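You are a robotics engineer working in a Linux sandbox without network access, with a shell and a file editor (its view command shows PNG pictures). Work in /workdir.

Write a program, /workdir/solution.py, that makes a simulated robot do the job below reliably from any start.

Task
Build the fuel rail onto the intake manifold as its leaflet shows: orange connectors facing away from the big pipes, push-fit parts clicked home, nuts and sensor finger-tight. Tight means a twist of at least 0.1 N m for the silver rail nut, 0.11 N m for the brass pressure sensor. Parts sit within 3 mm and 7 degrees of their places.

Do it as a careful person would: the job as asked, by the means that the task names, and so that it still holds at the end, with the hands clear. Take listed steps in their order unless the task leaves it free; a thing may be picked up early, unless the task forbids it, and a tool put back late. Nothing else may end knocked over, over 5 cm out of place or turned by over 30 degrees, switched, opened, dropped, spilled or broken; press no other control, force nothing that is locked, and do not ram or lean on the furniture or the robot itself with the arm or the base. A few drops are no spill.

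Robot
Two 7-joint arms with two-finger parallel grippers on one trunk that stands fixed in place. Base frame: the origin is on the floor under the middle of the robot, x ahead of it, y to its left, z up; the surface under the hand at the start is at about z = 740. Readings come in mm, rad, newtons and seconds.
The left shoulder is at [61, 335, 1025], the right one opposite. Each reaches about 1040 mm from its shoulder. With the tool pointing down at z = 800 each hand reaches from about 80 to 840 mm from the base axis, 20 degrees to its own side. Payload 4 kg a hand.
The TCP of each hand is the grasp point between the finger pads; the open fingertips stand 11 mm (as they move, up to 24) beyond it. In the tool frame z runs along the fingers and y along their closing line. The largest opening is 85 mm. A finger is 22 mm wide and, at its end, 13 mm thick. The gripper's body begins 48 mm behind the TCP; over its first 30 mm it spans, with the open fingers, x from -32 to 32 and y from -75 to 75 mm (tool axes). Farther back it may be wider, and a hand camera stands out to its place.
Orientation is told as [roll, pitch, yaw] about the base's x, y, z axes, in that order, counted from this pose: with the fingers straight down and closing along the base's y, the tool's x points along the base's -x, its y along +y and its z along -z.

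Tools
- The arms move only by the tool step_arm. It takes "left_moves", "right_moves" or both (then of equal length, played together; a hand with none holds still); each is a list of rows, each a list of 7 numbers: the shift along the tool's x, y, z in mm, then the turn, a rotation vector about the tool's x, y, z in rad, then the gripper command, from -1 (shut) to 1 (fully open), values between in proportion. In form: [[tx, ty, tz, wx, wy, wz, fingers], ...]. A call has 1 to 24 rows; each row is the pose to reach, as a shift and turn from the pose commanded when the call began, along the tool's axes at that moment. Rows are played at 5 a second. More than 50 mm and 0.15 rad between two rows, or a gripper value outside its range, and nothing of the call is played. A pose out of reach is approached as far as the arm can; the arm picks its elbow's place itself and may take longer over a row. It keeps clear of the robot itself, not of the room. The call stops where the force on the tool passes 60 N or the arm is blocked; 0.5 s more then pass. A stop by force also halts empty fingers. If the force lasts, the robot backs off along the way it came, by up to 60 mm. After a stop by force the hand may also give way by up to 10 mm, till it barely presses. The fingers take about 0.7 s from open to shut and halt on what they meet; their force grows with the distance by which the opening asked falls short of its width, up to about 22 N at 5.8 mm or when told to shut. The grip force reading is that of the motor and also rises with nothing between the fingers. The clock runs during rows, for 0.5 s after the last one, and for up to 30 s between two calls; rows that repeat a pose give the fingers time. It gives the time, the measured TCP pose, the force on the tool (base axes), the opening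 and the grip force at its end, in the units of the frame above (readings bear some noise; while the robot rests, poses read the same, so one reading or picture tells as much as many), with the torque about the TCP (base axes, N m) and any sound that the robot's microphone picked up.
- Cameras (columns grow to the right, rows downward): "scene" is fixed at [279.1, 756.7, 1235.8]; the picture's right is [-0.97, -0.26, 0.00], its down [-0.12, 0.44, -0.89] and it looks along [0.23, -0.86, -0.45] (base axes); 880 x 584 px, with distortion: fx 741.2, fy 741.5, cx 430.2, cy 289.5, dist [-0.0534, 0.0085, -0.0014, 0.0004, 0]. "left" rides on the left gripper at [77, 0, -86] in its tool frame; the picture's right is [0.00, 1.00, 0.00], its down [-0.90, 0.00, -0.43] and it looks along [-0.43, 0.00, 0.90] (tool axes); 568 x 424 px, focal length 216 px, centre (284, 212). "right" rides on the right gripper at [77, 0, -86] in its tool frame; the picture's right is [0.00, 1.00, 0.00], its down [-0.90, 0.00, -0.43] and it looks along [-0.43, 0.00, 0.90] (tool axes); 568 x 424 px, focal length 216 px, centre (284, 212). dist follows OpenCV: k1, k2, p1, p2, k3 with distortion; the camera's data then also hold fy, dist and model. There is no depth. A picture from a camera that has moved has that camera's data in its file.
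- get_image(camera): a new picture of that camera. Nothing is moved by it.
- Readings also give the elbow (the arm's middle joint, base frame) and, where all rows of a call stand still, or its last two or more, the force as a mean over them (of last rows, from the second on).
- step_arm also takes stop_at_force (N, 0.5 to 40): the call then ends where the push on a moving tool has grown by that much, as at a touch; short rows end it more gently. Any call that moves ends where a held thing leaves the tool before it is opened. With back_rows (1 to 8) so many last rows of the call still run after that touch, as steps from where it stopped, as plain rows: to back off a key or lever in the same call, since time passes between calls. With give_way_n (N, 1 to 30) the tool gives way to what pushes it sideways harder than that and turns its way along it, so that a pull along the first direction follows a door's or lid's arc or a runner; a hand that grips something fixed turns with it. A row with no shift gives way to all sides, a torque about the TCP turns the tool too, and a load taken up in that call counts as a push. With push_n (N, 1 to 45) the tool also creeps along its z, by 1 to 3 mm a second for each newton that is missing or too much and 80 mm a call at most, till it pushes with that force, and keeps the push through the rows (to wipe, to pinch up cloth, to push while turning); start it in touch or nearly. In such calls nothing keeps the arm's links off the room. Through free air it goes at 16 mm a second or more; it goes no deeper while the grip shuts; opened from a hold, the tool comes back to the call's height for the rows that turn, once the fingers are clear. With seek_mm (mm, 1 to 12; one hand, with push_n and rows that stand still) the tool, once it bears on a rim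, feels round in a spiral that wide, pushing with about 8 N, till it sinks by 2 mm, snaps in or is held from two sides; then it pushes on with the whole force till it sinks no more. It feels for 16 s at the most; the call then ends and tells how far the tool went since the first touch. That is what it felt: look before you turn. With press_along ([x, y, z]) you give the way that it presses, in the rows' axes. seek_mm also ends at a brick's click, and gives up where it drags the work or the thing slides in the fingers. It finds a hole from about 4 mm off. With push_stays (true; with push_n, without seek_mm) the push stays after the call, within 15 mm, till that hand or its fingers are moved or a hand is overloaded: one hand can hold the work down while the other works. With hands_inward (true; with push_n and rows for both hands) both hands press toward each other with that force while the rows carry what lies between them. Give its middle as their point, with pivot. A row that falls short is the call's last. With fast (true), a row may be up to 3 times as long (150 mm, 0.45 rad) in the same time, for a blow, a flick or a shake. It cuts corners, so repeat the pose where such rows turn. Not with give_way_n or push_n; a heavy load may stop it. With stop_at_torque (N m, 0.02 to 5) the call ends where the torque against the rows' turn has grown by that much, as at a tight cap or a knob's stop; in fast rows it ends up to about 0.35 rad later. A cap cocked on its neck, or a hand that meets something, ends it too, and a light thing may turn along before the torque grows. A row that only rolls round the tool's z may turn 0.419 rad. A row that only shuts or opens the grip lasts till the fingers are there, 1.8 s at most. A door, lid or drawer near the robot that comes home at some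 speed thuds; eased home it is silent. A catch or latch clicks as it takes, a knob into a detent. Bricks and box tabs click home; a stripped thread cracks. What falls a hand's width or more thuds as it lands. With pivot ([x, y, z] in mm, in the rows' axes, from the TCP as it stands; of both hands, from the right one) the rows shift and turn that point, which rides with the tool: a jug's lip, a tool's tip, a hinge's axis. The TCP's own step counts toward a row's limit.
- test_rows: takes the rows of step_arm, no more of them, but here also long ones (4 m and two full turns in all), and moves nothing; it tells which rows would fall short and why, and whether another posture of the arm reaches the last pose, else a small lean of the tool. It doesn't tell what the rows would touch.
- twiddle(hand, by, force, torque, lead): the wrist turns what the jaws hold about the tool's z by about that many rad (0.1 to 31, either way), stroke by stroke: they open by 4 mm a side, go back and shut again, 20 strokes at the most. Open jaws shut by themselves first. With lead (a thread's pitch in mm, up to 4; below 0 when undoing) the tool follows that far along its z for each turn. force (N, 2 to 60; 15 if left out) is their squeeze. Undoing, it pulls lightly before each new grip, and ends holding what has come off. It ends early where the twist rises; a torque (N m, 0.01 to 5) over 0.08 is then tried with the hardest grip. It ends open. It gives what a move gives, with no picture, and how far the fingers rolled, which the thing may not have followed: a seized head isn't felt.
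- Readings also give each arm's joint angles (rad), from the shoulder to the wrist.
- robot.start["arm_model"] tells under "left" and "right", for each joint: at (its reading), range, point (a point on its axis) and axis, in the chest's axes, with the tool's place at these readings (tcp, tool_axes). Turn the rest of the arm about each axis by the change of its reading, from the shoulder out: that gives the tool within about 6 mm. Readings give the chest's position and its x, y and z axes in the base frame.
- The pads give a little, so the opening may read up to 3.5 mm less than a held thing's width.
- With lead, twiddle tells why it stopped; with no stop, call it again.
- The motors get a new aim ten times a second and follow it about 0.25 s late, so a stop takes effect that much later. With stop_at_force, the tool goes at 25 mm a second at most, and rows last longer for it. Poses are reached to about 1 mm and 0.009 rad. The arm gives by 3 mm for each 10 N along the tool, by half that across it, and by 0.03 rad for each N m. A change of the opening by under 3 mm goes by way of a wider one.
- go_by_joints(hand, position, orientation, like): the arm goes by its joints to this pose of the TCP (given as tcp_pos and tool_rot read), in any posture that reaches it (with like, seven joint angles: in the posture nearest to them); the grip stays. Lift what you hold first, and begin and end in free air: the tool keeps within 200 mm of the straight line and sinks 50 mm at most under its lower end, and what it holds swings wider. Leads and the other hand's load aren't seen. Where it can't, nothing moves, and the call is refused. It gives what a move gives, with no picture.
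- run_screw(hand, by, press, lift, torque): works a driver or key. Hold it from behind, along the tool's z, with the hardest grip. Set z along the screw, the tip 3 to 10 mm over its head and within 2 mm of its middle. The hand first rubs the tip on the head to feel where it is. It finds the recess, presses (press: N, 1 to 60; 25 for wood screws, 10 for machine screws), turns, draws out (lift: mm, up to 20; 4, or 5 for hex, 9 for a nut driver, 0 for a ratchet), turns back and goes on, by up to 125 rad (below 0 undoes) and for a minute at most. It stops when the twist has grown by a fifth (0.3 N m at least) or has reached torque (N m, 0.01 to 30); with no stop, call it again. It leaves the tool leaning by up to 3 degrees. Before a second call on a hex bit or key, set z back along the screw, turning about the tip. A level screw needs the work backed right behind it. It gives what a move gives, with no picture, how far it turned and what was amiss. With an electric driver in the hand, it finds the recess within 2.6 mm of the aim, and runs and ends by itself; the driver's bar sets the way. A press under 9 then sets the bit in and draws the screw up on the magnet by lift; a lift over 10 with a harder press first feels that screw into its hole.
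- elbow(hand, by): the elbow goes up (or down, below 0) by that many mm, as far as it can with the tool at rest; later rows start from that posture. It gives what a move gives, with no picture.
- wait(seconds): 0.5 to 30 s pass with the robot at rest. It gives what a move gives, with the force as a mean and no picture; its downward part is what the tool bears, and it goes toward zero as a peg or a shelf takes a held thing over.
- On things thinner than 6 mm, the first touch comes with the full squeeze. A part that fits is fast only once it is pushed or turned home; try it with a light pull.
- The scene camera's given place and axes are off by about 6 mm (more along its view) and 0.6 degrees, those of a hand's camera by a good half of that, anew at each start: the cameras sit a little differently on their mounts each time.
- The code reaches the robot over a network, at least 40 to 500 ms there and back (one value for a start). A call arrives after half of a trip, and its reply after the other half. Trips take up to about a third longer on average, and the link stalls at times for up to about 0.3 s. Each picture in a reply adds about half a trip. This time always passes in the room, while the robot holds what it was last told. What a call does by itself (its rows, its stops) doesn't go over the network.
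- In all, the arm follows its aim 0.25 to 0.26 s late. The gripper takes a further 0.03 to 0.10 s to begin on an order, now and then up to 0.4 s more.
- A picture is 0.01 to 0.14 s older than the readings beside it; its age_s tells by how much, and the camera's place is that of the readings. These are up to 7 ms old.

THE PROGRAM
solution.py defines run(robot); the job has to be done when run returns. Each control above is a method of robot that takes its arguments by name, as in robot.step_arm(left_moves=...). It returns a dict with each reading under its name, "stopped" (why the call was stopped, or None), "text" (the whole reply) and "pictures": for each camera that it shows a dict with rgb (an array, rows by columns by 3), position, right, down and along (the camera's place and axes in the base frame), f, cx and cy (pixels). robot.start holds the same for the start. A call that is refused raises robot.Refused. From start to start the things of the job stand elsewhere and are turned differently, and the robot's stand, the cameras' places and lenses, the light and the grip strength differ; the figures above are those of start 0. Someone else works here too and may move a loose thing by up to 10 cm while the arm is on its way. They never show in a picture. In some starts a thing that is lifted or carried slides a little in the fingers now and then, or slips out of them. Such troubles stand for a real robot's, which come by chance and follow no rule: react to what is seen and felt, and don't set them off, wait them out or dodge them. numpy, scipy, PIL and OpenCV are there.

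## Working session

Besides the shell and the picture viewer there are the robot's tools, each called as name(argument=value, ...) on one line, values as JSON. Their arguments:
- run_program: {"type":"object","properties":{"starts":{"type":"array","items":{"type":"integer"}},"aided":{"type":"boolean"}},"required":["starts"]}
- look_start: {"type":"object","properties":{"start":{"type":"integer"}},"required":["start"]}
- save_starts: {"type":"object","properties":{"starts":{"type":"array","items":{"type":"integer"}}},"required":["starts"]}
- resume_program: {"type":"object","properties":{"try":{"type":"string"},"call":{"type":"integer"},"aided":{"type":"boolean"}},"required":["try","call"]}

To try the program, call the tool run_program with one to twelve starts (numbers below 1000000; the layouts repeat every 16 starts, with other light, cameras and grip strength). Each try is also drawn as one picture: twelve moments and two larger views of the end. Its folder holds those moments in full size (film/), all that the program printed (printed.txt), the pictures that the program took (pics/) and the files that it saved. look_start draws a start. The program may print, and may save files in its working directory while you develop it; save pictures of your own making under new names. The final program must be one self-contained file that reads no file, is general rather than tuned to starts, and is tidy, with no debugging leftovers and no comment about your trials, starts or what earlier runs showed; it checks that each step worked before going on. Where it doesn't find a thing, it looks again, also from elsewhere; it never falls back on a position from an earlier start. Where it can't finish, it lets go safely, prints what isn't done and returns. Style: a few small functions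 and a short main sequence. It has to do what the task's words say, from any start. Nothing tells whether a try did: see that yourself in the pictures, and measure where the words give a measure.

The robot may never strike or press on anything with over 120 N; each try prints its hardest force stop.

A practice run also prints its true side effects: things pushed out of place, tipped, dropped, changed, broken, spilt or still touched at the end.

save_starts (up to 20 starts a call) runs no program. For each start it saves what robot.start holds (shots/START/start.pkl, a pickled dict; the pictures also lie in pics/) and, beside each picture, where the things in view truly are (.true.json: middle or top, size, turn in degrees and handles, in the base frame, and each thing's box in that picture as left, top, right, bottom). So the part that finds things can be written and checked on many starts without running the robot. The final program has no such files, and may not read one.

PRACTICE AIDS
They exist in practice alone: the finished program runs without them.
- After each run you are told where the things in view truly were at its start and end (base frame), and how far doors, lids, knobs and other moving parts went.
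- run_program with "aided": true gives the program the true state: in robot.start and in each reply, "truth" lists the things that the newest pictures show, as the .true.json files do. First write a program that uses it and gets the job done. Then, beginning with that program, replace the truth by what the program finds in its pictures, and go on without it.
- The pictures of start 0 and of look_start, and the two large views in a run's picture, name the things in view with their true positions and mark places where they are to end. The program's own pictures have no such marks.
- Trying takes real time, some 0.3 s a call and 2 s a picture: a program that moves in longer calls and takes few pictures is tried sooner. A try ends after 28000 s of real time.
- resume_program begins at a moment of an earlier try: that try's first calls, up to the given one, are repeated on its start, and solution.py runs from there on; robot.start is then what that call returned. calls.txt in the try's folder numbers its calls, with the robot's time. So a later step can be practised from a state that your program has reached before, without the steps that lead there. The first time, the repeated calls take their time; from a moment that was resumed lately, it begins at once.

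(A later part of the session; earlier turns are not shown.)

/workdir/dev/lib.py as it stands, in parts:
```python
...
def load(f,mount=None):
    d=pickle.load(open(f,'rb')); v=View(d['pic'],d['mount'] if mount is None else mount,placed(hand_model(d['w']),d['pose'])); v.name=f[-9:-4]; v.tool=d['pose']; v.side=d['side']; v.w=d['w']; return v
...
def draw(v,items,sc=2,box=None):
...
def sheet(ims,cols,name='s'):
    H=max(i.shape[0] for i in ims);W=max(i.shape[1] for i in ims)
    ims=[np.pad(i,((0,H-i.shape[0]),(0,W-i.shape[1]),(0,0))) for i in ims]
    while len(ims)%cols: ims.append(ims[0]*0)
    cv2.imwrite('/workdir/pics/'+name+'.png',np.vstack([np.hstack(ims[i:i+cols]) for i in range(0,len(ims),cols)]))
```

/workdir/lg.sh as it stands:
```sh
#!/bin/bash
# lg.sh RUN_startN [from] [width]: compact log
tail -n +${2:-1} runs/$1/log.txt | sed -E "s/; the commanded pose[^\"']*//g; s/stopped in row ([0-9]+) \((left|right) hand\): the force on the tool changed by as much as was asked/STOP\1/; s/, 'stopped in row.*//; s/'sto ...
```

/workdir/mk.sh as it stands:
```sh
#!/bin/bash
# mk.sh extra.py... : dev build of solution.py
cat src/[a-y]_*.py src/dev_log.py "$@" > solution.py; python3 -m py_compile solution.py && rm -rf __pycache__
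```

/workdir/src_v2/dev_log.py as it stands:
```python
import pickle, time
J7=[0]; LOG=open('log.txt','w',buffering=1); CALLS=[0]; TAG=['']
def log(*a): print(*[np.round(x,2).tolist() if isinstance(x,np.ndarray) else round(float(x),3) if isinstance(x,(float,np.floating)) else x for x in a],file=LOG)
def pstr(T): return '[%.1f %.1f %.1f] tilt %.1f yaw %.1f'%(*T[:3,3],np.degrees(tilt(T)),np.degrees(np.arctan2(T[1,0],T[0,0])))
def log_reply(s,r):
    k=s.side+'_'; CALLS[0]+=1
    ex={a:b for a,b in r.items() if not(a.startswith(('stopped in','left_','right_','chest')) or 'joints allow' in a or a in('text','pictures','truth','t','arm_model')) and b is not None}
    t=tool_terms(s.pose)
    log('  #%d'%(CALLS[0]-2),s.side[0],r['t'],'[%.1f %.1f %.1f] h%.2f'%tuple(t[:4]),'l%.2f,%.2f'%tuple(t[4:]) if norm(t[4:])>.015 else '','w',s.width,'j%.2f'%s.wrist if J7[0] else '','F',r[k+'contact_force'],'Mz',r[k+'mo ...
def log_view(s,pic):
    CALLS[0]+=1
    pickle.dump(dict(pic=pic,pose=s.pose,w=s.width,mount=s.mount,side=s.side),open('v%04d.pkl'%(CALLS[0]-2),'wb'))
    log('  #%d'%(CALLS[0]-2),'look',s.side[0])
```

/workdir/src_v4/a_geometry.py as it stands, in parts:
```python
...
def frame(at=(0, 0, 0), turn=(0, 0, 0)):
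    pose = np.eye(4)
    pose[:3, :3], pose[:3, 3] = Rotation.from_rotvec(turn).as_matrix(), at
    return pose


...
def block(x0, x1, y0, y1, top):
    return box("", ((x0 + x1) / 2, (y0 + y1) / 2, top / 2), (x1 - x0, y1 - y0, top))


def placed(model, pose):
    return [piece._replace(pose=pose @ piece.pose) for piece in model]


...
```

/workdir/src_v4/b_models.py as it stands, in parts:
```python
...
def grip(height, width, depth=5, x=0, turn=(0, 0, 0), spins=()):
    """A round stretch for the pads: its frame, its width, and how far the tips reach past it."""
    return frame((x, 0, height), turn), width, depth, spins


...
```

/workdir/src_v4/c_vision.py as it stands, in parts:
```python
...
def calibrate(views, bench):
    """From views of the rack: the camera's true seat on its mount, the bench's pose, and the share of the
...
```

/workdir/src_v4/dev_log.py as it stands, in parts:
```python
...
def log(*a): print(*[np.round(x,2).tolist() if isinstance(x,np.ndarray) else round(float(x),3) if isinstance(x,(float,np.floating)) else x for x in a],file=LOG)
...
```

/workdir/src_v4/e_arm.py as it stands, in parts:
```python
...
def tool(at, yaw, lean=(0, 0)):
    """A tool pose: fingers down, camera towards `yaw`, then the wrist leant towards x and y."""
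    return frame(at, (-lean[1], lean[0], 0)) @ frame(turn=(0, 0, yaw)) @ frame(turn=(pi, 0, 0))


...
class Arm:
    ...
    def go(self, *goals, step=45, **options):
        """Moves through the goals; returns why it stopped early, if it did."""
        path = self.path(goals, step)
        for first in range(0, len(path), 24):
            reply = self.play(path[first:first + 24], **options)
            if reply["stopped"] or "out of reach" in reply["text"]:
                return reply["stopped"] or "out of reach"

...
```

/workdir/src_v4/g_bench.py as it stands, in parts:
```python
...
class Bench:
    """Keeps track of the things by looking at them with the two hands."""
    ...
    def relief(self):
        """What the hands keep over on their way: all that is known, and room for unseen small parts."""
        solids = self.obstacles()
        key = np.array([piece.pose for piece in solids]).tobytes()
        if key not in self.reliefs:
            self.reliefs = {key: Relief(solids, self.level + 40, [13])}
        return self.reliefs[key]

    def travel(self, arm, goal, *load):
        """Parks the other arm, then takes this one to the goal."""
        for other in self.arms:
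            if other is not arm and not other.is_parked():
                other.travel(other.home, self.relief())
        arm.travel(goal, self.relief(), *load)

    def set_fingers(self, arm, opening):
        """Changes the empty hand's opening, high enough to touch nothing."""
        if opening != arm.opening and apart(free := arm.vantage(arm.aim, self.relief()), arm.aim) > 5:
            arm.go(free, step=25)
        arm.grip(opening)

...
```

```bash
cd /workdir; for s in 18 29 36; do echo == $s; ./lg.sh 021_start$s 1 200 | awk '/^TAKE nut/{r=1} r' | grep -E "peck|inhand|push|press|tight|CHECK|^TAKE" | cut -c1-100; done; for s in 16 18 22 29 30 36 17 31; do ./lg.sh 021_start$s 1 200 | awk '/^TAKE/{k=$2; t=$0} /peck|push|press/{print k,$0}' | grep -E "^(spacer|grommet|injector)" | awk '{printf "%s %s %s %s; ", substr($1,1,2),substr($2,1,2),$3,($2=="peck"?$4:"")}'; echo; done
```

```text
== 18
TAKE nut left 15 lean 0.018 0.146 T 0 [495.1 94.9 848.5] tilt 0.1 yaw 119.6
 inhand [-0.06,-0.01,-0.51] [0.0,1.26,-0.0] 0.601
 peck [0,0] 8.364 [0.27,-0.15]
 tight at 1.876
CHECK nut 1 [0.2 -0.0 -0.4] tilt 0.8 yaw -0.1 0.444 
TAKE nut left 15 lean 0.005 0.091 T 0 [493.2 -97.0 848.6] tilt 0.1 yaw 44.5
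 inhand [-0.05,0.0,-0.12] [0.0,2.19,0.0] 0.667
 peck [0,0] 8.045 [-0.21,-0.29]
 tight at 1.518
CHECK nut 1 [-0.2 -0.1 -0.9] tilt 0.4 yaw -0.0 0.383 
TAKE damper right 34 lean 0.024 0.084 T 0 [460.7 39.6 849.6] tilt 0.1 yaw -0.5
 inhand [0.08,0.03,-0.27] [0.01,0.54,-0.0] 0.513
 peck [0,0] 3.401 [-0.29,0.37]
 push 2.201
CHECK damper 1 [-0.1 0.2 1.3] tilt 0.3 yaw 0.0 0.652 snap
TAKE sensor right 25 lean 0.03 0.158 T 0 [460.4 -35.7 849.7] tilt 0.2 yaw -75.4
 inhand [-0.16,-0.02,0.92] [-0.08,2.15,0.0] 0.668
 peck [0,0] 5.352 [-0.1,-0.18]
 tight at 2.408
CHECK sensor 1 [-0.4 0.4 0.9] tilt 0.5 yaw 0.1 0.69 
TAKE cap right 16 lean 0.024 0.174 T 0 [459.5 -152.3 852.8] tilt 0.2 yaw -135.4
 inhand [-0.16,-0.01,-1.43] [-0.0,3.98,-0.0] 0.482
 peck [0,0] 2.65 [-0.14,0.53]
 push 1.05
CHECK cap 1 [0.1 0.3 0.7] tilt 0.9 yaw 0.2 0.748 snap
TAKE cap left 16 lean 5.806 5.729 T 0.2 [461.5 151.8 852.0] tilt 0.2 yaw 179.6
TAKE cap left 16 lean 5.001 5.024 T 0.2 [461.3 151.5 852.6] tilt 0.1 yaw -0.4
TAKE cap left 16 lean 4.185 4.204 T 0.2 [461.3 151.4 852.5] tilt 0.1 yaw -120.4
== 29
TAKE nut left 15 lean 0.018 0.209 T 0 [537.2 207.6 848.8] tilt 0.2 yaw 59.5
 inhand [-0.17,-0.01,-1.01] [0.0,0.64,0.0] 0.66
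 peck [0,0] 7.381 [-0.27,0.35]
 tight at 2.855
CHECK nut 1 [0.2 0.2 0.4] tilt 0.1 yaw 0.0 0.388 
TAKE nut left 15 lean 0.013 0.188 T 0 [535.8 15.6 849.1] tilt 0.2 yaw -120.6
 inhand [-0.09,-0.02,0.19] [0.0,1.06,-0.0] 0.653
 peck [0,0] 7.835 [-0.43,0.44]
 tight at 1.87
CHECK nut 1 [-0.3 -0.1 1.3] tilt 0.6 yaw -0.1 0.441 
TAKE damper left 34 lean 14.935 15.166 T 0 [502.9 151.6 850.4] tilt 0.2 yaw 179.5
 inhand [0.06,-0.0,-0.52] [0.01,0.07,-0.0] 0.487
 peck [0,0] 2.269 [-0.22,-0.26]
CHECK damper 1 [0.1 -0.2 1.4] tilt 0.9 yaw -0.1 0.507 snap
TAKE sensor right 25 lean 10.27 10.268 T 0 [350.3 -24.2 754.2] tilt 100.3 yaw -90.0
 inhand [-0.21,0.07,2.09] [-0.01,4.48,0.13] 0.489
 peck [0,0] -0.313 [-0.06,0.11]
TAKE sensor right 25 lean 39.168 60.139 T 0 [502.4 76.8 850.1] tilt 0.2 yaw 89.5
 inhand [-0.3,0.03,1.25] [0.02,-0.38,0.04] 0.779
 peck [0,0] 5.733 [0.13,-0.19]
 tight at 1.723
CHECK sensor 1 [-0.5 -0.4 -0.4] tilt 1.3 yaw 0.1 0.553 
TAKE cap right 16 lean 0.008 0.162 T 0.2 [501.6 -39.9 852.2] tilt 0.2 yaw 29.5
 inhand [-0.11,0.0,-1.85] [-0.01,2.89,0.0] 0.386
 peck [0,0] 3.483 [0.36,0.92]
 push 1.383
 push 1.283
 press 3.3 snap
CHECK cap 1 [-0.0 -0.4 1.6] tilt 0.9 yaw 0.0 0.638 snap
TAKE cap right 16 lean 8.111 8.108 T 0.4 [350.3 -26.9 745.6] tilt 85.9 yaw 90.0
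 inhand [-0.19,-0.01,1.11] [0.01,-4.66,-0.01] 0.564
 peck [0,0] -1.389 [-0.47,0.32]
TAKE cap right 16 lean 28.581 60.077 T 0 [504.2 264.2 852.5] tilt 0.1 yaw 59.4
 inhand [-0.1,0.0,-0.38] [-0.01,-3.57,-0.02] 0.539
 peck [0,0] 16.775 [-0.89,0.43]
 peck [0,0] 17.775 [-0.58,0.36]
 peck [0.56,0.7] 19.175 [0.91,1.26]
 peck [-0.7,0.56] 5.675 [-1.11,-0.05]
 push 5.475
 push 2.675
 press 3.992 snap
CHECK cap 1 [-0.1 0.0 1.9] tilt 1.5 yaw -0.2 0.432 snap
== 36
TAKE nut left 15 lean 0.0 0.107 T 0 [604.2 180.5 848.1] tilt 0.1 yaw 163.4
 inhand [-0.13,-0.03,0.21] [-0.0,1.04,0.0] 0.579
 peck [0,0] 10.866 [1.03,-0.46]
 tight at 3.555
CHECK nut 1 [-0.1 -0.1 -0.3] tilt 0.2 yaw 0.0 0.421 
TAKE nut left 15 lean 1.861 1.72 T 0.2 [599.8 -11.9 848.3] tilt 0.1 yaw 103.5
 inhand [-0.11,-0.04,-1.83] [0.03,0.98,0.02] 0.653
 peck [0,0] 8.102 [0.33,-0.3]
 tight at 1.74
CHECK nut 1 [0.1 -0.1 -0.5] tilt 0.3 yaw 0.0 0.395 
TAKE damper left 34 lean 59.976 39.814 T 0.2 [400.4 69.5 752.3] tilt 80.2 yaw 180.0
 inhand [-0.24,0.03,2.71] [-0.0,5.1,-0.01] 0.619
 peck [0,0] -1.203 [0.17,0.55]
TAKE damper left 34 lean 20.152 60.082 T 0 [568.9 125.2 849.9] tilt 0.2 yaw 43.5
 inhand [-0.12,-0.01,-0.97] [-0.02,-3.48,0.03] 0.591
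 peck [0,0] 0.867 [0.82,-0.19]
CHECK damper 1 [-0.3 0.1 0.1] tilt 1.3 yaw 0.2 0.457 snap
TAKE sensor left 25 lean 0.092 0.127 T 0 [567.3 50.3 849.8] tilt 0.1 yaw 163.4
 inhand [-0.63,0.0,2.44] [0.03,2.3,0.0] 0.617
 peck [0,0] 3.378 [-0.59,0.3]
 tight at 0.33
CHECK sensor 1 [-0.6 0.6 -0.9] tilt 1.7 yaw 0.0 0.42 
TAKE cap left 16 lean 0.02 0.226 T 0 [572.3 236.6 853.4] tilt 0.2 yaw -151.5
 inhand [-0.2,0.0,0.01] [-0.0,1.37,-0.0] 0.521
 peck [0,0] 2.668 [-0.86,0.25]
 push 1.268
CHECK cap 1 [-0.0 -0.1 0.9] tilt 1.0 yaw -0.1 0.636 snap
TAKE cap left 16 lean 1.063 4.056 T 0.2 [400.2 -7.0 745.7] tilt 85.9 yaw 90.0
 inhand [-0.08,-0.03,-2.26] [0.0,-2.92,-0.01] 0.363
 peck [0,0] 1.109 [0.16,0.19]
TAKE cap left 16 lean 36.039 44.787 T 0 [563.8 -67.1 852.2] tilt 0.2 yaw -76.6
 inhand [0.03,0.0,-3.3] [0.0,5.71,-0.01] 0.546
 peck [0,0] 17.561 [0.19,0.61]
 peck [0,0] 18.061 [0.16,-0.18]
 peck [0.56,0.7] 17.661 [0.07,-0.08]
 peck [-0.7,0.56] 17.061 [-0.09,0.7]
 peck [-0.56,-0.7] 17.661 [0.07,0.01]
 peck [0.7,-0.56] 17.061 [0.14,0.39]
 inhand [0.16,-0.0,-0.69] [0.01,1.13,-0.01] 0.597
 peck [0,0] 17.079 [0.51,0.13]
 peck [0,0] 5.179 [-0.35,0.56]
 push 4.479
CHECK cap 1 [-0.0 -0.1 -0.1] tilt 0.6 yaw 0.1 0.442 snap
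sp pe [0,0] 0.263; sp pe [0,0] 0.166; gr pe [0,0] 0.794; gr pe [0,0] 0.557; gr pe [0,0] 0.472; gr pe [0,0] 0.927; in pe [0,0] -0.537; in pe [0,0] 1.156; in pe [0,0] 1.277; in pu 0.277 ; in pe [0,0] 1.637; in pu 0.537 ; in pe [0,0] -0.081; in pe [0,0] -0.834; in pe [0,0] 0.659; in pe [0,0] 9.42; in pe [0,0] 7.92; in pe [0.56,0.7] 9.62; in pe [-0.7,0.56] 9.62; in pe [-0.56,-0.7] -1.28; in pe [0,0] 0.576; in pu -0.524 ; in pe [0,0] -0.831; in pe [0,0] -1.178; in pe [0,0] 1.833; in pu 0.533 ; 
sp pe [0,0] -0.374; sp pe [0,0] 16.489; sp pe [0,0] -0.311; gr pe [0,0] 5.275; gr pe [0,0] 4.775; gr pe [0.56,0.7] 6.075; gr pe [-0.7,0.56] 0.675; gr pe [0,0] 1.287; gr pe [0,0] 0.139; gr pe [0,0] 1.136; in pe [0,0] 1.263; in pe [0,0] -1.335; in pe [0,0] 3.623; in pu 2.523 ; in pe [0,0] 7.826; in pe [0,0] -0.474; in pe [0,0] 1.204; in pu -0.196 ; in pu -0.296 ; in pr 1.189 ; in pe [0,0] 8.845; in pe [0,0] -1.455; in pe [0,0] 0.214; in pe [0,0] -1.281; in pe [0,0] 0.84; 
sp pe [0,0] 0.544; sp pe [0,0] -0.018; gr pe [0,0] 0.47; gr pe [0,0] 0.051; gr pe [0,0] 4.654; gr pe [0,0] -0.146; gr pe [0,0] 5.462; gr pe [0,0] -0.038; in pe [0,0] 0.5; in pe [0,0] 0.331; in pe [0,0] 1.804; in pu 0.904 ; in pe [0,0] -1.26; in pe [0,0] 2.026; in pu 0.726 ; in pe [0,0] 0.053; in pe [0,0] 0.092; in pe [0,0] 1.65; in pu 0.55 ; in pe [0,0] 0.019; in pe [0,0] -0.297; in pe [0,0] 2.04; in pu 0.74 ; 
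sp pe [0,0] 59.51; sp pe [0,0] 6.31; sp pe [0.56,0.7] 1.11; sp pe [0,0] -0.642; gr pe [0,0] 1.784; gr pe [0,0] 0.281; gr pe [0,0] 5.108; gr pe [0,0] 5.408; gr pe [0.56,0.7] 0.108; gr pe [0,0] 0.657; in pe [0,0] 9.6; in pe [0,0] 10.1; in pe [0.56,0.7] 10.8; in pe [-0.7,0.56] 5.4; in pe [0,0] 4.958; in pu 0.258 ; in pe [0,0] -0.954; in pe [0,0] 1.886; in pu 0.886 ; in pe [0,0] 1.655; in pe [0,0] 1.644; in pu 0.444 ; in pe [0,0] 0.931; in pe [0,0] -1.321; in pe [0,0] 0.665; 
sp pe [0,0] -0.735; sp pe [0,0] 20.113; sp pe [0,0] -0.087; gr pe [0,0] 5.91; gr pe [0,0] 0.41; gr pe [0,0] 0.707; gr pe [0,0] 0.051; gr pe [0,0] 4.665; gr pe [0,0] -0.235; in pe [0,0] -0.069; in pe [0,0] -1.71; in pe [0,0] 0.558; in pu -0.342 ; in pe [0,0] 0.401; in pe [0,0] -0.513; in pe [0,0] -0.185; in pe [0,0] -0.434; in pe [0,0] 1.973; in pu 0.573 ; in pe [0,0] 0.504; in pe [0,0] -0.226; in pe [0,0] 0.632; 
sp pe [0,0] 60.192; sp pe [0,0] 0.492; sp pe [0,0] -1.146; gr pe [0,0] 6.749; gr pe [0,0] 6.349; gr pe [0.56,0.7] 7.549; gr pe [-0.7,0.56] 6.049; gr pe [-0.56,-0.7] 1.349; gr pe [0,0] 0.561; gr pe [0,0] 0.077; gr pe [0,0] 0.857; in pe [0,0] -0.789; in pe [0,0] 0.366; in pu -0.534 ; in pe [0,0] 0.523; in pe [0,0] 10.829; in pe [0,0] 10.529; in pe [0.56,0.7] 10.829; in pe [-0.7,0.56] 10.629; in pe [-0.56,-0.7] 9.329; in pe [0.7,-0.56] 9.929; in pe [0,0] 10.829; in pe [0,0] 10.429; in pe [-0.22,1.69] 11.029; in pe [-1.45,0.88] 10.629; in pe [-1.59,-0.59] 10.729; in pe [-0.53,-1.61] -1.771; in pe [0,0] 0.569; in pu -0.431 ; in pe [0,0] 19.197; in pe [0,0] 1.197; in pu 0.197 ; in pe [0,0] -1.665; in pe [0,0] 0.725; in pu -0.375 ; in pe [0,0] -0.34; in pe [0,0] 5.708; in pu 0.908 ; 
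in pe [0,0] 0.118; sp pe [0,0] -0.014; sp pe [0,0] -0.108; gr pe [0,0] 0.514; gr pe [0,0] 6.915; gr pe [0,0] 2.215; gr pe [0,0] 0.475; gr pe [0,0] 21.358; gr pe [0,0] 1.858; in pe [0,0] 1.055; in pu -0.145 ; in pe [0,0] -1.627; in pe [0,0] -0.875; in pe [0,0] 0.614; in pe [0,0] 0.171; in pe [0,0] -1.593; in pe [0,0] -0.562; in pe [0,0] -0.234; in pe [0,0] -1.206; in pe [0,0] 4.283; in pu 0.083 ; 
sp pe [0,0] 0.083; sp pe [0,0] -0.403; in pe [0,0] -1.057; gr pe [0,0] 2.689; gr pe [0,0] 2.589; gr pe [0.56,0.7] 2.589; gr pe [-0.7,0.56] 2.489; gr pe [0,0] 1.003; gr pe [0,0] 1.098; gr pe [0,0] 0.576; in pe [0,0] 0.117; in pe [0,0] -0.484; in pe [0,0] -1.053; in pe [0,0] 1.221; in pe [0,0] 9.039; in pe [0,0] 9.639; in pe [0.56,0.7] 9.239; in pe [-0.7,0.56] -1.461; in pe [0,0] 1.188; in pu 0.088 ; in pe [0,0] -0.75; in pe [0,0] 1.928; in pu 0.628 ; in pu 0.628 ; in pr 1.313 ; 
```

```bash
cd /workdir; n=$(grep -n "TAKE rail" runs/021_start31/log.txt | head -1 | cut -d: -f1); ./lg.sh 021_start31 $((n-2)) 220 | grep -vE "look|w 8[45]" | head -60
```

```text
EXAMINE rail [706.5 -53.8 760.9] tilt 0.7 yaw 91.5 -> [706.5 -53.8 760.7] tilt 0.4 yaw 91.5 0.752
TAKE rail right 20 lean 19.871 19.871 T 0 [691.5 -53.8 760.7] tilt 0.4 yaw 91.5
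 #384 r 899.4 [686.8 -33.0 859.4] h2.34 w 28.1 
 #385 r 905.2 [695.7 -94.0 939.5] h0.02 l-0.12,0.00 w 28.1 Mz -0.03 
 #386 r 907.5 [695.9 -93.4 841.0] h0.02 l-0.35,-0.01 w 28.1 
 #387 r 910.2 [696.5 -92.8 804.6] h0.02 l-0.35,-0.01 w 28.1 
 #388 r 912.1 [696.6 -94.1 795.9] h0.02 l-0.35,-0.01 w 28.1 
 #389 r 913.3 [696.5 -93.9 795.9] h0.02 l-0.35,-0.01 w 19.0 Mz 0.1 
 #390 r 915.5 [696.6 -94.3 826.0] h0.02 l-0.35,-0.00 w 19.0 F [-1.0,-0.1,-3.9] Mz 0.03 
 #391 r 919.2 [680.7 -94.8 805.6] h0.02 l-0.35,-0.01 w 19.0 F [-0.6,-0.4,-4.7] 
 inhand [-0.15,0.74,0.33] [-1.11,-1.15,-0.22] 0.494
 #393 r 921.7 [680.4 -92.5 800.8] h0.02 l-0.37,-0.03 w 19.0 F [0.2,-0.3,-4.0] 
 #394 r 923.5 [681.2 -93.3 796.5] h0.01 l-0.37,-0.03 w 19.0 
 peck [0,0] 0.356 [0.21,0.41]
 #395 r 924.7 [681.6 -93.1 795.3] h0.02 l-0.37,-0.03 w 27.9 
 #396 r 927.1 [669.2 -93.9 828.2] h0.02 l-0.37,-0.03 w 27.9 
 #397 r 933.6 [647.5 -93.8 872.6] h2.32 w 27.9 
 #398 r 935.3 [647.4 -93.3 818.8] h2.31 w 27.9 
 #400 r 938.4 [735.4 -13.6 960.3] h2.31 l-0.22,-0.10 w 27.9 
 #402 r 941.3 [671.4 -31.1 844.0] h2.31 w 27.9 
EXAMINE rail [691.5 -53.8 760.7] tilt 0.4 yaw 91.5 -> [691.7 -52.6 760.8] tilt 0.6 yaw 91.9 0.772
TAKE rail right 20 lean 30.0 29.577 T 0.4 [520.4 -28.9 838.3] tilt 0.2 yaw -87.5
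 #404 r 947.2 [672.9 -49.1 813.6] h1.60 l-0.52,-0.02 w 27.9 
 #405 r 949.6 [680.4 -48.7 779.8] h1.60 l-0.52,-0.02 w 27.9 
 #406 r 951.8 [683.4 -48.8 775.5] h1.61 l-0.52,-0.02 w 27.9 Mz -0.04 {"STOP5's line,as far along as the tool got"}
TROUBLE the fingers met something beside the rail
 #407 r 953.0 [681.3 -49.0 772.8] h1.61 l-0.52,-0.02 w 34.3 F [-3.9,-0.5,-2.1] 
 #408 r 956.0 [666.5 -50.1 804.4] h1.61 l-0.52,-0.02 w 35.8 
 #409 r 957.5 [666.5 -50.5 820.5] h1.61 l-0.52,-0.02 w 35.8 Mz 0.05 
manifold agreement 0.784
rail agreement 0.719
 found damper 0.75
 found sensor 0.53
 found cap 0.799
 found cap 0.776
 found nut 0.767
 found nut 0.705
SURVEY [520.3 -29.0 739.7] tilt 0.0 yaw -87.4 
 rail [691.7 -52.6 760.7] tilt 0.6 yaw 91.9 
 damper [357.3 -233.9 739.9] tilt 0.0 yaw 0.0 
 sensor [375.9 -127.3 739.7] tilt 0.8 yaw -139.7 
 cap [460.3 -171.8 739.7] tilt 0.0 yaw 0.0 
 cap [494.3 -265.3 739.5] tilt 0.0 yaw -113.7 
 nut [351.9 -58.7 739.8] tilt 0.0 yaw -133.1 
 nut [463.8 -131.7 739.8] tilt 0.0 yaw 122.1
TROUBLE there is no way to move the rail
```

```bash
cd /workdir; cat dev/p2.py dev/p8.py dev/lib.py dev/par.sh; n=$(grep -n "TAKE cap left" runs/021_start18/log.txt | head -1 | cut -d: -f1); ./lg.sh 021_start18 $((n-2)) 220 | head -12
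```

```text
exec(open('/workdir/dev/lib.py').read())
def log_reply(*a): pass
class R: start={f'{s}_{k}':v for s in('left','right') for k,v in dict(tcp_pos=(400,0,1000),tool_rot=(0,0,0),gripper_width=85,**{'joint angles':[0]*7}).items()}
def mstr(p,mv):
    a,b=p@mv.hold,mv.goal@mv.hold
    return '%s%d %.0f>%.0f%s'%(mv.arm.side[0],mv.width,180-np.degrees(tilt(a)),180-np.degrees(tilt(b)),' T%.1f'%mv.tightness if mv.tightness>.5 else '')
def offline(s):
    B=Bench(R); vs,B.pose=survey(s); sv=vs[6:12]+vs[17:]; f='/workdir/dev/w%d.pkl'%s
    if os.path.exists(f): B.manifold,L=pickle.load(open(f,'rb')); B.loose=[Thing(*t) for t in L]; return B
    B.find_manifold(sv); B.find_rail(sv)
    for kind in ("injector", "damper", "sensor", "spacer", "cap", "grommet", "nut"): B.find_parts(kind,sv)
    pickle.dump((B.manifold,[tuple(t) for t in B.loose]),open(f,'wb')); return B
FITS=[]
def log(*a):
    FITS.append(a)
    if a[0] in('ASIDE','TROUBLE'): OUT.append(' '.join(map(str,a)))
Bench.examine=lambda self,thing,*a: thing
def take(bench,thing,move):
    bench.loose=bench.but(thing); OUT.append(thing.kind[:3]+' '+mstr(thing.pose,move))
def put_down(bench,kind,held,move): bench.loose.append(Thing(kind,raised(move.goal,-12*(kind=='injector' and tilt(move.goal)<.1)))); OUT[-1]+='~'
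def install(bench,kind,held,move):
    bench.fitted.append(Thing(kind,inv(bench.manifold)@move.goal))
    if OUT[-1].endswith(' 0>0'): OUT.pop()
for s in map(int,sys.argv[1:]):
    OUT=[]; t0=time.time(); FITS.clear(); B=offline(s); print('S',s,'%.0fs'%(time.time()-t0),len(B.loose),' '.join('%s%.2f'%(a[-2][:3],a[-1]) for a in FITS if a[-1]<.5))
    for n in range(6):
        if not make_room(B): break
    OUT.append('|')
    for kind in STEPS:
        try:
            for n in range(20):
                advance(B,kind)
                if not B.missing(kind): break
            else: raise Trouble('loop')
        except Trouble as e:
            OUT.append('NONE %s %s'%(e,[pstr(inv(B.pose)@t.pose) for t in B.loose if t.kind==kind])); B.fitted+=[Thing(kind,p) for p in B.missing(kind)]; B.loose=[o for o in B.loose if o.kind!=kind]
    print('   ','; '.join(OUT),'%.0fs'%(time.time()-t0))
exec(open('/workdir/dev/p2.py').read().split('for s in map')[0])
for s in map(int,sys.argv[1:]):
    OUT=[]; B=offline(s); t0=time.time()
    for k in ('spacer','grommet','injector'):
        B.fitted+=[Thing(k,p) for p in B.missing(k)]; B.loose=[o for o in B.loose if o.kind!=k]
    _t=take
    def take(bench,thing,move):
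        bench.loose=bench.but(thing); at=thing.pose@move.hold
        OUT.append('rail %s T%.1f depth %.1f cant %.0f .'%(mstr(thing.pose,move),move.tightness,fingertip(20)-inv(move.hold)[2,3],np.degrees(np.arcsin(at[2,1]))))
    for n in range(4):
        if not advance(B,'rail'): break
    print(s,OUT,'%.0fs'%(time.time()-t0))
import sys,glob,re,pickle,json,time,os
os.environ['OMP_NUM_THREADS']='1'
SRC=sorted(f for f in glob.glob('/workdir/src/[a-y]_*.py'))
for f in SRC: exec(compile(open(f).read(),f,'exec'))
def log(*a): print(*[np.round(x,2).tolist() if isinstance(x,np.ndarray) else round(float(x),3) if isinstance(x,(float,np.floating)) else x for x in a])
def pstr(T): return '[%.1f %.1f %.1f] tilt %.1f yaw %.1f'%(*T[:3,3],np.degrees(tilt(T)),np.degrees(np.arctan2(T[1,0],T[0,0])))
def load(f,mount=None):
    d=pickle.load(open(f,'rb')); v=View(d['pic'],d['mount'] if mount is None else mount,placed(hand_model(d['w']),d['pose'])); v.name=f[-9:-4]; v.tool=d['pose']; v.side=d['side']; v.w=d['w']; return v
def survey(s):
    d=glob.glob('/workdir/runs/009_start%d'%s)+glob.glob('/workdir/runs/010_start%d'%s); d=d[0]
    fs=sorted(glob.glob(d+'/v*.pkl')); M={}
    for f in fs:
        p=pickle.load(open(f,'rb')); M[p['side']]=p['mount']
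    vs=[load(f,M[pickle.load(open(f,'rb'))['side']]) for f in fs]
    l=[x for x in open(d+'/log.txt') if x.startswith('mount')][-1]
    b=list(map(float,re.findall(r'\[([^\]]*)\] tilt',l)[0].split()))
    return vs,frame(b)
def truth(s):
    seen={}
    for c in ['scene','left','right']:
        for t in json.load(open(f'/workdir/shots/{s}/pics/000_{c}.true.json'))['things']: seen[(t['name'],tuple(t['centre']))]=t
    return list(seen.values())
def draw(v,items,sc=2,box=None):
    im=cv2.resize(np.ascontiguousarray(v.rgb[:,:,::-1]),None,fx=sc,fy=sc,interpolation=cv2.INTER_CUBIC)
    for pieces in items:
        e=np.vstack([outline(p,v.eye) for p in pieces])[:,:3]; e=e[~hidden(e,v.eye,pieces)]
        for u in (v.project(e)+.5)*sc-.5:
            if abs(u).max()<5000: cv2.circle(im,tuple((u*16).round().astype(int)),10,(255,0,255),-1,cv2.LINE_AA,4)
    if box is not None:
        c,r=box; c=(v.project(np.array(c,float))*sc).astype(int); r=int(r*sc)
        im=cv2.getRectSubPix(im,(2*r,2*r),(float(c[0]),float(c[1])))
    cv2.putText(im,getattr(v,'name',''),(3,12),0,0.45,(0,255,255),1)
    return im
def sheet(ims,cols,name='s'):
    H=max(i.shape[0] for i in ims);W=max(i.shape[1] for i in ims)
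    ims=[np.pad(i,((0,H-i.shape[0]),(0,W-i.shape[1]),(0,0))) for i in ims]
    while len(ims)%cols: ims.append(ims[0]*0)
    cv2.imwrite('/workdir/pics/'+name+'.png',np.vstack([np.hstack(ims[i:i+cols]) for i in range(0,len(ims),cols)]))
python3 -u dev/$1 0 1 2 3 4 5 6 7 > /tmp/o1 2>&1 & python3 -u dev/$1 8 9 10 11 12 13 14 15 > /tmp/o2 2>&1; wait; cat /tmp/o1 /tmp/o2
 #572 look l
EXAMINE cap [409.1 -12.7 739.8] tilt 0.0 yaw 31.9 -> [408.7 -12.6 739.8] tilt 0.0 yaw 37.1 0.629
TAKE cap left 16 lean 5.806 5.729 T 0.2 [461.5 151.8 852.0] tilt 0.2 yaw 179.6
 #573 l 1801.3 [377.4 -11.2 819.8] h3.14 w 23.3 
 #574 l 1804.1 [411.5 -13.0 818.5] h3.14 l-0.10,0.00 w 23.3 
 #575 l 1807.2 [412.3 -12.4 794.3] h-3.14 l-0.10,0.00 w 23.3 {"STOP7's line,as far along as the tool got"}
 #576 l 1809.3 [412.4 -12.9 794.1] h-3.14 l-0.10,0.01 w 23.3 {"STOP2's line,as far along as the tool got"}
TROUBLE the fingers met something beside the cap
 #577 l 1811.3 [411.8 -13.9 794.4] h-3.14 l-0.11,0.01 w 31.2 
 #578 l 1814.5 [408.4 -13.1 829.2] h-3.14 l-0.10,0.00 w 31.2 Mz -0.04 
 #579 l 1816.7 [408.9 -13.4 838.3] h-3.14 l-0.10,0.00 w 31.2 
 #580 l 1819.2 [408.8 -13.5 838.5] h-3.14 l-0.10,0.00 w 85.1 
```

```bash
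cd /workdir; grep -m3 CALIB runs/021_start31/log.txt; cat > /tmp/t.py <<'E'
exec(open('/workdir/dev/lib.py').read())
ims=[]
for n in (399,401,403,392):
    v=load('/workdir/runs/021_start31/v%04d.pkl'%n)
    ims.append(draw(v,[placed([block(285,297,-150,50,81)],frame((435,0,739.7)))],1.5))
sheet(ims,2)
E
python3 /tmp/t.py
```

```text
CALIBRATED [-0.85, 1.32, 8.26] [435.2 0.1 740.2] tilt 0.0 yaw 0.0 1.0
CALIBRATED [-0.0, -2.12, 0.06] [435.2 -0.2 739.6] tilt 0.0 yaw 0.0 1.0
```

View /workdir/pics/s.png

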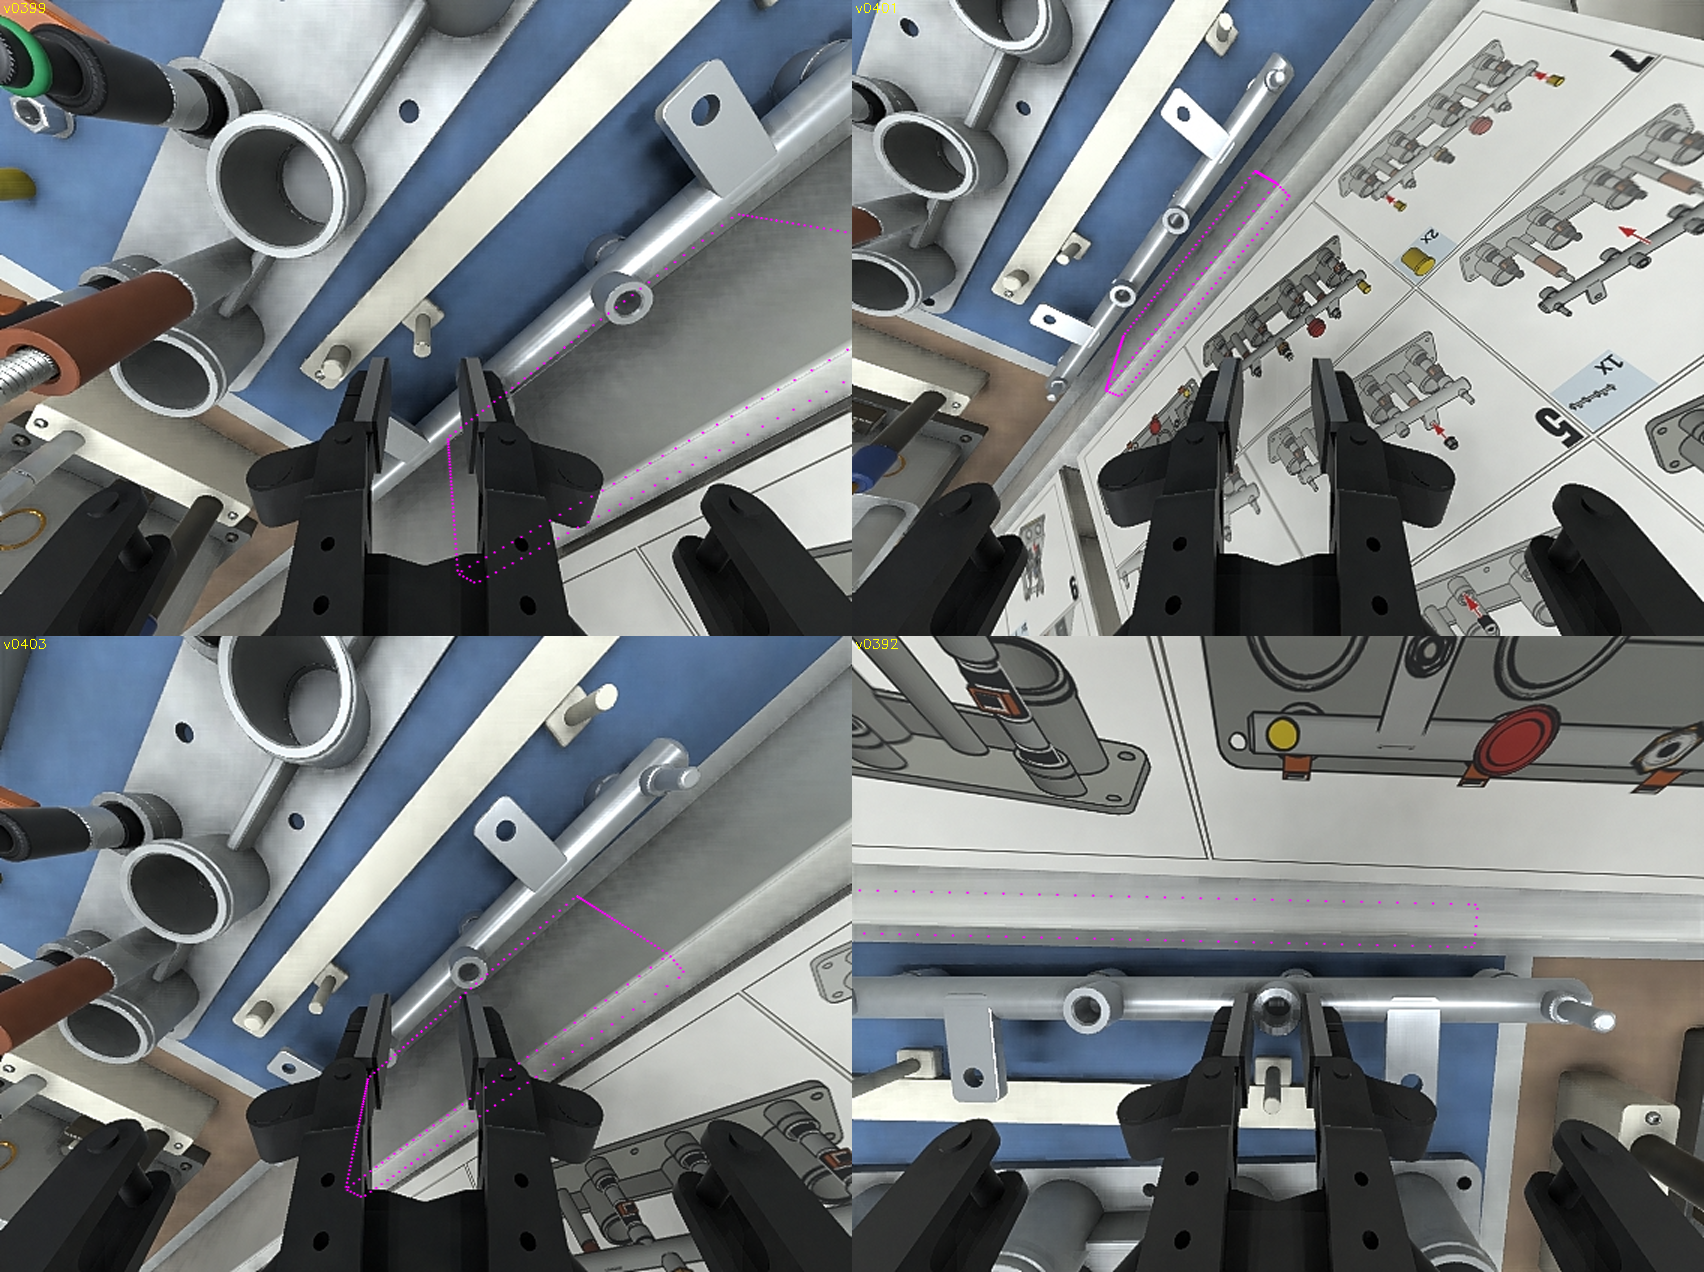

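```bash
cd /workdir
cat > dev/x_probe.py <<'E'

def run(robot):
    bench=Bench(robot); bench.calibrate(); arm=bench.arms[1]
    X=bench.pose[0,3]+285; Z=bench.level+80; Y=bench.pose[1,3]-160
    def probe(name,w,yaw,z,start,lean=(0,0)):
        arm.go(tool((X-start,Y,Z+z),yaw,lean)); 
        st=arm.go(tool((X-start+32,Y,Z+z),yaw,lean),step=1.5,stop_at_force=3)
        log('PROBE',name,w,'edge at tool z',arm.pose[2,3]-Z,'reach',X-arm.pose[0,3],'less side',X-arm.pose[0,3]-arm.width/2,bool(st))
        arm.go(tool((X-start,Y,Z+z),yaw,lean))
    bench.set_fingers(arm,56); arm.travel(tool((X-90,Y,Z+60),pi/2),bench.relief())
    for z in (20,12,4,-4,-10,-16,-22,-28,-36): probe('y',56,pi/2,z,28+(30 if z>10 else 46 if z>0 else 54))
    arm.go(tool((X-90,Y,Z+60),pi/2)); arm.grip(26)
    for z in (20,12,4,-4,-10,-16,-22): probe('y',26,pi/2,z,13+(30 if z>10 else 46 if z>0 else 54))
    arm.go(tool((X-90,Y,Z+60),pi/2)); arm.go(tool((X-90,Y,Z+60),2.5)); arm.go(tool((X-90,Y,Z+60),pi))
    for z in (20,10,0,-10,-20,-30,-40): probe('back',26,pi,z,38)
    arm.go(tool((X-90,Y,Z+100),pi))
E
./mk.sh dev/x_probe.py
```

```text
(no output)
```

run_program(starts=[1])

```text
start 1: the program ran to its end; ended at 206 s after 105 calls; force stops 0; side effects: none; picture: runs/022_start1/film.png
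truly, at the start (base frame, mm): intake manifold middle [482.0, 152.0, 803.0], turned -90.0 degrees; fuel rail middle [593.0, 153.0, 778.0], turned -90.0 degrees; injector grommet middle [321.0, 224.0, 747.0], turned 59.0 degrees; injector grommet middle [296.0, 167.0, 747.0], turned 128.0 degrees; injector grommet middle [319.0, -9.0, 751.0], turned -169.0 degrees; injector grommet middle [481.0, -61.0, 747.0], turned -80.0 degrees; rail spacer middle [366.0, -56.0, 760.0], turned -111.0 degrees; rail spacer middle [298.0, 354.0, 760.0], turned -10.0 degrees; brass pressure sensor middle [302.0, 395.0, 760.0], turned -173.0 degrees; red pulse damper middle [317.0, 18.0, 760.0], turned -1.0 degrees; fuel injector middle [367.0, 400.0, 748.0], turned -172.0 degrees; fuel injector middle [303.0, 285.0, 748.0], turned -103.0 degrees; fuel injector middle [405.0, 240.0, 782.0], turned -160.0 degrees; fuel injector middle [412.0, 126.0, 748.0], turned 14.0 degrees; silver rail nut middle [443.0, -59.0, 745.0], turned -140.0 degrees; yellow dust cap middle [305.0, 62.0, 747.0], turned -166.0 degrees
truly, at the end (base frame, mm): intake manifold middle [493.0, 146.0, 803.0], turned -87.0 degrees; fuel rail middle [593.0, 153.0, 778.0], turned -90.0 degrees; injector grommet middle [321.0, 224.0, 747.0], turned 59.0 degrees; injector grommet middle [296.0, 167.0, 747.0], turned 128.0 degrees; injector grommet middle [319.0, -9.0, 751.0], turned -169.0 degrees; injector grommet middle [481.0, -61.0, 747.0], turned -80.0 degrees; rail spacer middle [366.0, -56.0, 760.0], turned -111.0 degrees; rail spacer middle [298.0, 354.0, 760.0], turned -10.0 degrees; brass pressure sensor middle [302.0, 395.0, 760.0], turned -173.0 degrees; red pulse damper middle [317.0, 18.0, 760.0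], turned -1.0 degrees; fuel injector middle [367.0, 400.0, 748.0], turned -172.0 degrees; fuel injector middle [303.0, 285.0, 748.0], turned -103.0 degrees; fuel injector middle [405.0, 240.0, 782.0], turned -160.0 degrees; fuel injector middle [412.0, 126.0, 748.0], turned 14.0 degrees; silver rail nut middle [443.0, -59.0, 745.0], turned -140.0 degrees; yellow dust cap middle [305.0, 62.0, 747.0], turned -166.0 degrees
```

```bash
cd /workdir; grep PROBE runs/022_start1/log.txt; ./lg.sh 022_start1 1 150 | tail -82 | grep -v PROBE | head -40
```

```text
PROBE y 56 edge at tool z 20.445 reach 26.255 less side -1.845 False
PROBE y 56 edge at tool z 12.145 reach 38.755 less side 10.655 True
PROBE y 56 edge at tool z 4.245 reach 67.355 less side 39.205 True
PROBE y 56 edge at tool z -4.555 reach 69.755 less side 41.605 True
PROBE y 56 edge at tool z -10.355 reach 69.755 less side 41.555 True
PROBE y 56 edge at tool z -15.455 reach 72.255 less side 44.205 True
PROBE y 56 edge at tool z -22.355 reach 74.055 less side 45.855 True
PROBE y 56 edge at tool z -28.055 reach 75.755 less side 47.605 True
PROBE y 56 edge at tool z -36.355 reach 75.555 less side 47.305 True
PROBE y 26 edge at tool z 20.045 reach 23.755 less side 10.655 True
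PROBE y 26 edge at tool z 11.145 reach 23.755 less side 10.655 True
PROBE y 26 edge at tool z 3.645 reach 26.955 less side 13.955 False
PROBE y 26 edge at tool z -3.855 reach 35.255 less side 22.105 False
PROBE y 26 edge at tool z -10.455 reach 48.555 less side 35.605 True
PROBE y 26 edge at tool z -16.355 reach 49.055 less side 36.105 True
PROBE y 26 edge at tool z -19.255 reach 63.055 less side 50.105 True
PROBE back 26 edge at tool z 20.145 reach 9.155 less side -3.845 True
PROBE back 26 edge at tool z 9.445 reach 9.255 less side -3.745 True
PROBE back 26 edge at tool z 0.045 reach 9.155 less side -3.845 True
PROBE back 26 edge at tool z -9.455 reach 9.155 less side -4.095 True
PROBE back 26 edge at tool z -20.355 reach 18.155 less side 4.955 True
PROBE back 26 edge at tool z -29.355 reach 18.155 less side 5.055 True
PROBE back 26 edge at tool z -40.555 reach 18.155 less side 4.955 True
 #43 r 92.9 [588.4 -10.2 808.8] h1.57 w 56.3 Mz -0.05 
 #44 r 95.9 [600.4 -11.0 809.0] h1.57 w 56.4 Mz 0.04 {"STOP12's line,as far along as the tool got"}
 #45 r 96.7 [588.0 -10.6 810.3] h1.57 w 56.4 
 #46 r 97.5 [588.1 -10.3 803.1] h1.57 w 56.1 
 #47 r 100.0 [597.9 -9.3 803.9] h1.57 w 56.1 {"STOP9's line,as far along as the tool got"}
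 #48 r 101.0 [588.4 -11.6 803.4] h1.57 w 56.1 Mz 0.05 
 #49 r 101.8 [588.6 -11.8 796.8] h1.57 w 55.6 Mz -0.03 
 #50 r 104.0 [596.1 -11.1 797.0] h1.57 w 56.4 Mz 0.05 {"STOP8's line,as far along as the tool got"}
 #51 r 104.8 [588.5 -9.5 796.9] h1.57 w 56.4 
 #52 r 105.6 [588.9 -10.7 791.8] h1.57 w 56.1 
 #53 r 107.7 [594.4 -9.9 791.3] h1.57 w 56.3 {"STOP7's line,as far along as the tool got"}
 #54 r 108.5 [589.4 -11.7 791.5] h1.57 w 56.3 
 #55 r 109.3 [588.2 -11.0 783.4] h1.57 w 55.9 Mz -0.05 
 #56 r 111.4 [594.6 -11.1 783.0] h1.57 w 56.5 {"STOP7's line,as far along as the tool got"}
 #57 r 112.2 [588.1 -10.2 784.5] h1.57 w 56.5 
 #58 r 113.5 [580.4 -9.4 879.2] h1.57 w 56.1 
 #59 r 114.8 [580.4 -9.6 879.0] h1.57 w 26.2 
 #60 r 115.9 [627.9 -10.5 839.9] h1.57 w 26.2 Mz -0.04 
 #61 r 119.7 [646.4 -11.0 839.4] h1.57 w 26.2 {"STOP16's line,as far along as the tool got"}
 #62 r 120.5 [627.7 -10.8 839.4] h1.57 w 26.2 
 #63 r 121.3 [627.4 -9.8 831.8] h1.57 w 26.2 
 #64 r 125.1 [646.4 -10.2 830.5] h1.57 w 26.2 {"STOP16's line,as far along as the tool got"}
 #65 r 126.1 [627.4 -11.1 832.2] h1.57 w 26.6 
 #66 r 126.9 [611.6 -11.9 824.1] h1.57 w 26.6 
 #67 r 131.9 [643.2 -11.0 823.0] h1.57 w 26.0 
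 #68 r 132.7 [610.6 -10.4 823.8] h1.57 w 26.5 Mz 0.03 
 #69 r 133.5 [603.7 -10.8 815.2] h1.57 w 25.9 
 #70 r 138.6 [634.9 -9.9 815.5] h1.57 w 26.3 
 #71 r 139.4 [603.8 -10.7 815.7] h1.57 w 25.9 Mz -0.04 
 #72 r 140.2 [604.2 -10.9 810.0] h1.57 w 25.9 
 #73 r 143.8 [621.6 -10.8 808.9] h1.57 w 25.9 Mz 0.03 {"STOP15's line,as far along as the tool got"}
 #74 r 144.6 [603.8 -9.3 809.9] h1.57 w 25.9 Mz -0.04 
 #75 r 145.4 [604.9 -10.1 807.4] h1.57 w 25.9 F [1.7,0.9,5.4] Mz -0.04 
 #76 r 149.2 [621.1 -10.6 803.0] h1.57 w 25.9 {"STOP16's line,as far along as the tool got"}
 #77 r 150.0 [604.0 -10.6 804.0] h1.57 w 25.9 
 #78 r 150.8 [605.3 -10.6 801.2] h1.57 w 25.9 F [2.6,-1.4,5.1] 
 #79 r 152.2 [607.1 -10.3 800.1] h1.57 w 25.9 {"STOP4's line,as far along as the tool got"}
 #80 r 152.9 [603.8 -10.6 800.3] h1.57 w 26.5 F [1.6,0.0,3.3] 
 #81 r 154.7 [581.2 -10.5 878.2] h1.57 w 26.2 
 #82 r 157.7 [579.0 -10.3 879.5] h2.50 w 26.2 
```

```bash
cd /workdir; grep -v look runs/022_start1/log.txt | sed -E "s/; the commanded pose[^\"']*//g" | cut -c1-140 | sed -n 18,42p; ls runs/022_start1/film
```

```text
  #23 r 55.1 [385.4 109.9 890.6] h1.56  w 85.2 F [-0.2, 0.5, -1.0] Mz 0.03 
  #25 r 59.8 [435.7 194.8 910.1] h-0.00 l-0.40,-0.00 w 85.2 F [-0.5, 0.8, 0.6] Mz 0.02 
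  #27 r 63.7 [340.3 195.1 879.7] h-0.00 l0.55,-0.00 w 85.2 F [-0.8, 0.0, 0.2] Mz 0.01 
CALIBRATED [0.03, 1.96, -10.7] [385.2 149.4 739.4] tilt 0.0 yaw -0.2 0.993
  #29 r 66.7 [340.3 195.1 879.7] h-0.00 l0.55,-0.00 w 55.9 F [-0.1, -0.1, 0.6] Mz -0.02 
  #30 r 71.4 [579.6 -11.2 879.7] h1.57  w 56.2 F [-0.2, 0.1, -0.4] Mz -0.02 
  #31 r 72.4 [612.7 -11.7 838.8] h1.57  w 56.2 F [-0.1, 0.4, 0.6] Mz -0.02 
  #32 r 77.5 [643.9 -10.8 839.8] h1.57  w 56.2 F [0.3, -0.6, -0.4] Mz -0.01 
PROBE y 56 edge at tool z 20.445 reach 26.255 less side -1.845 False
  #33 r 78.3 [611.9 -9.9 839.5] h1.57  w 56.3 F [0.3, -0.4, -0.1] Mz 0.03 
  #34 r 79.2 [612.5 -10.1 831.6] h1.57  w 56.3 F [-0.7, 0.2, 0.4] Mz -0.01 
  #35 r 83.0 [631.4 -10.9 831.5] h1.57  w 56.2 F [-1.5, 0.1, -0.4] Mz 0.0 {'stopped': "stopped in row 16 (right hand): the force on the tool
PROBE y 56 edge at tool z 12.145 reach 38.755 less side 10.655 True
  #36 r 83.8 [613.0 -10.1 832.2] h1.57  w 56.3 F [0.3, -0.2, -0.2] Mz 0.06 
  #37 r 84.6 [596.5 -10.4 824.5] h1.57  w 56.3 F [0.1, -0.3, 0.6] Mz -0.01 
  #38 r 86.6 [602.8 -10.4 823.6] h1.57  w 56.3 F [0.7, 0.5, 1.3] Mz -0.02 {'stopped': "stopped in row 7 (right hand): the force on the tool 
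PROBE y 56 edge at tool z 4.245 reach 67.355 less side 39.205 True
  #39 r 87.4 [595.9 -11.2 822.9] h1.58  w 56.3 F [0.0, -0.3, -1.0] Mz 0.02 
  #40 r 88.2 [588.5 -10.7 815.2] h1.58  w 56.3 F [0.4, 0.1, 0.7] Mz 0.01 
  #41 r 91.2 [600.4 -10.8 814.8] h1.58  w 56.3 F [-2.1, -0.1, 0.6] Mz 0.06 {'stopped': "stopped in row 12 (right hand): the force on the too
PROBE y 56 edge at tool z -4.555 reach 69.755 less side 41.605 True
  #42 r 92.1 [587.9 -10.5 815.5] h1.57  w 56.3 F [-0.5, -0.5, 0.2] Mz 0.01 
  #43 r 92.9 [588.4 -10.2 808.8] h1.57  w 56.3 F [0.8, 0.4, 0.1] Mz -0.05 
  #44 r 95.9 [600.4 -11.0 809.0] h1.57  w 56.4 F [-1.1, -0.1, 0.2] Mz 0.04 {'stopped': "stopped in row 12 (right hand): the force on the too
PROBE y 56 edge at tool z -10.355 reach 69.755 less side 41.555 True
00_0s.png
01_20s.png
02_31s.png
03_54s.png
04_67s.png
05_84s.png
06_97s.png
07_120s.png
08_134s.png
09_161s.png
10_182s.png
11_206s.png
```

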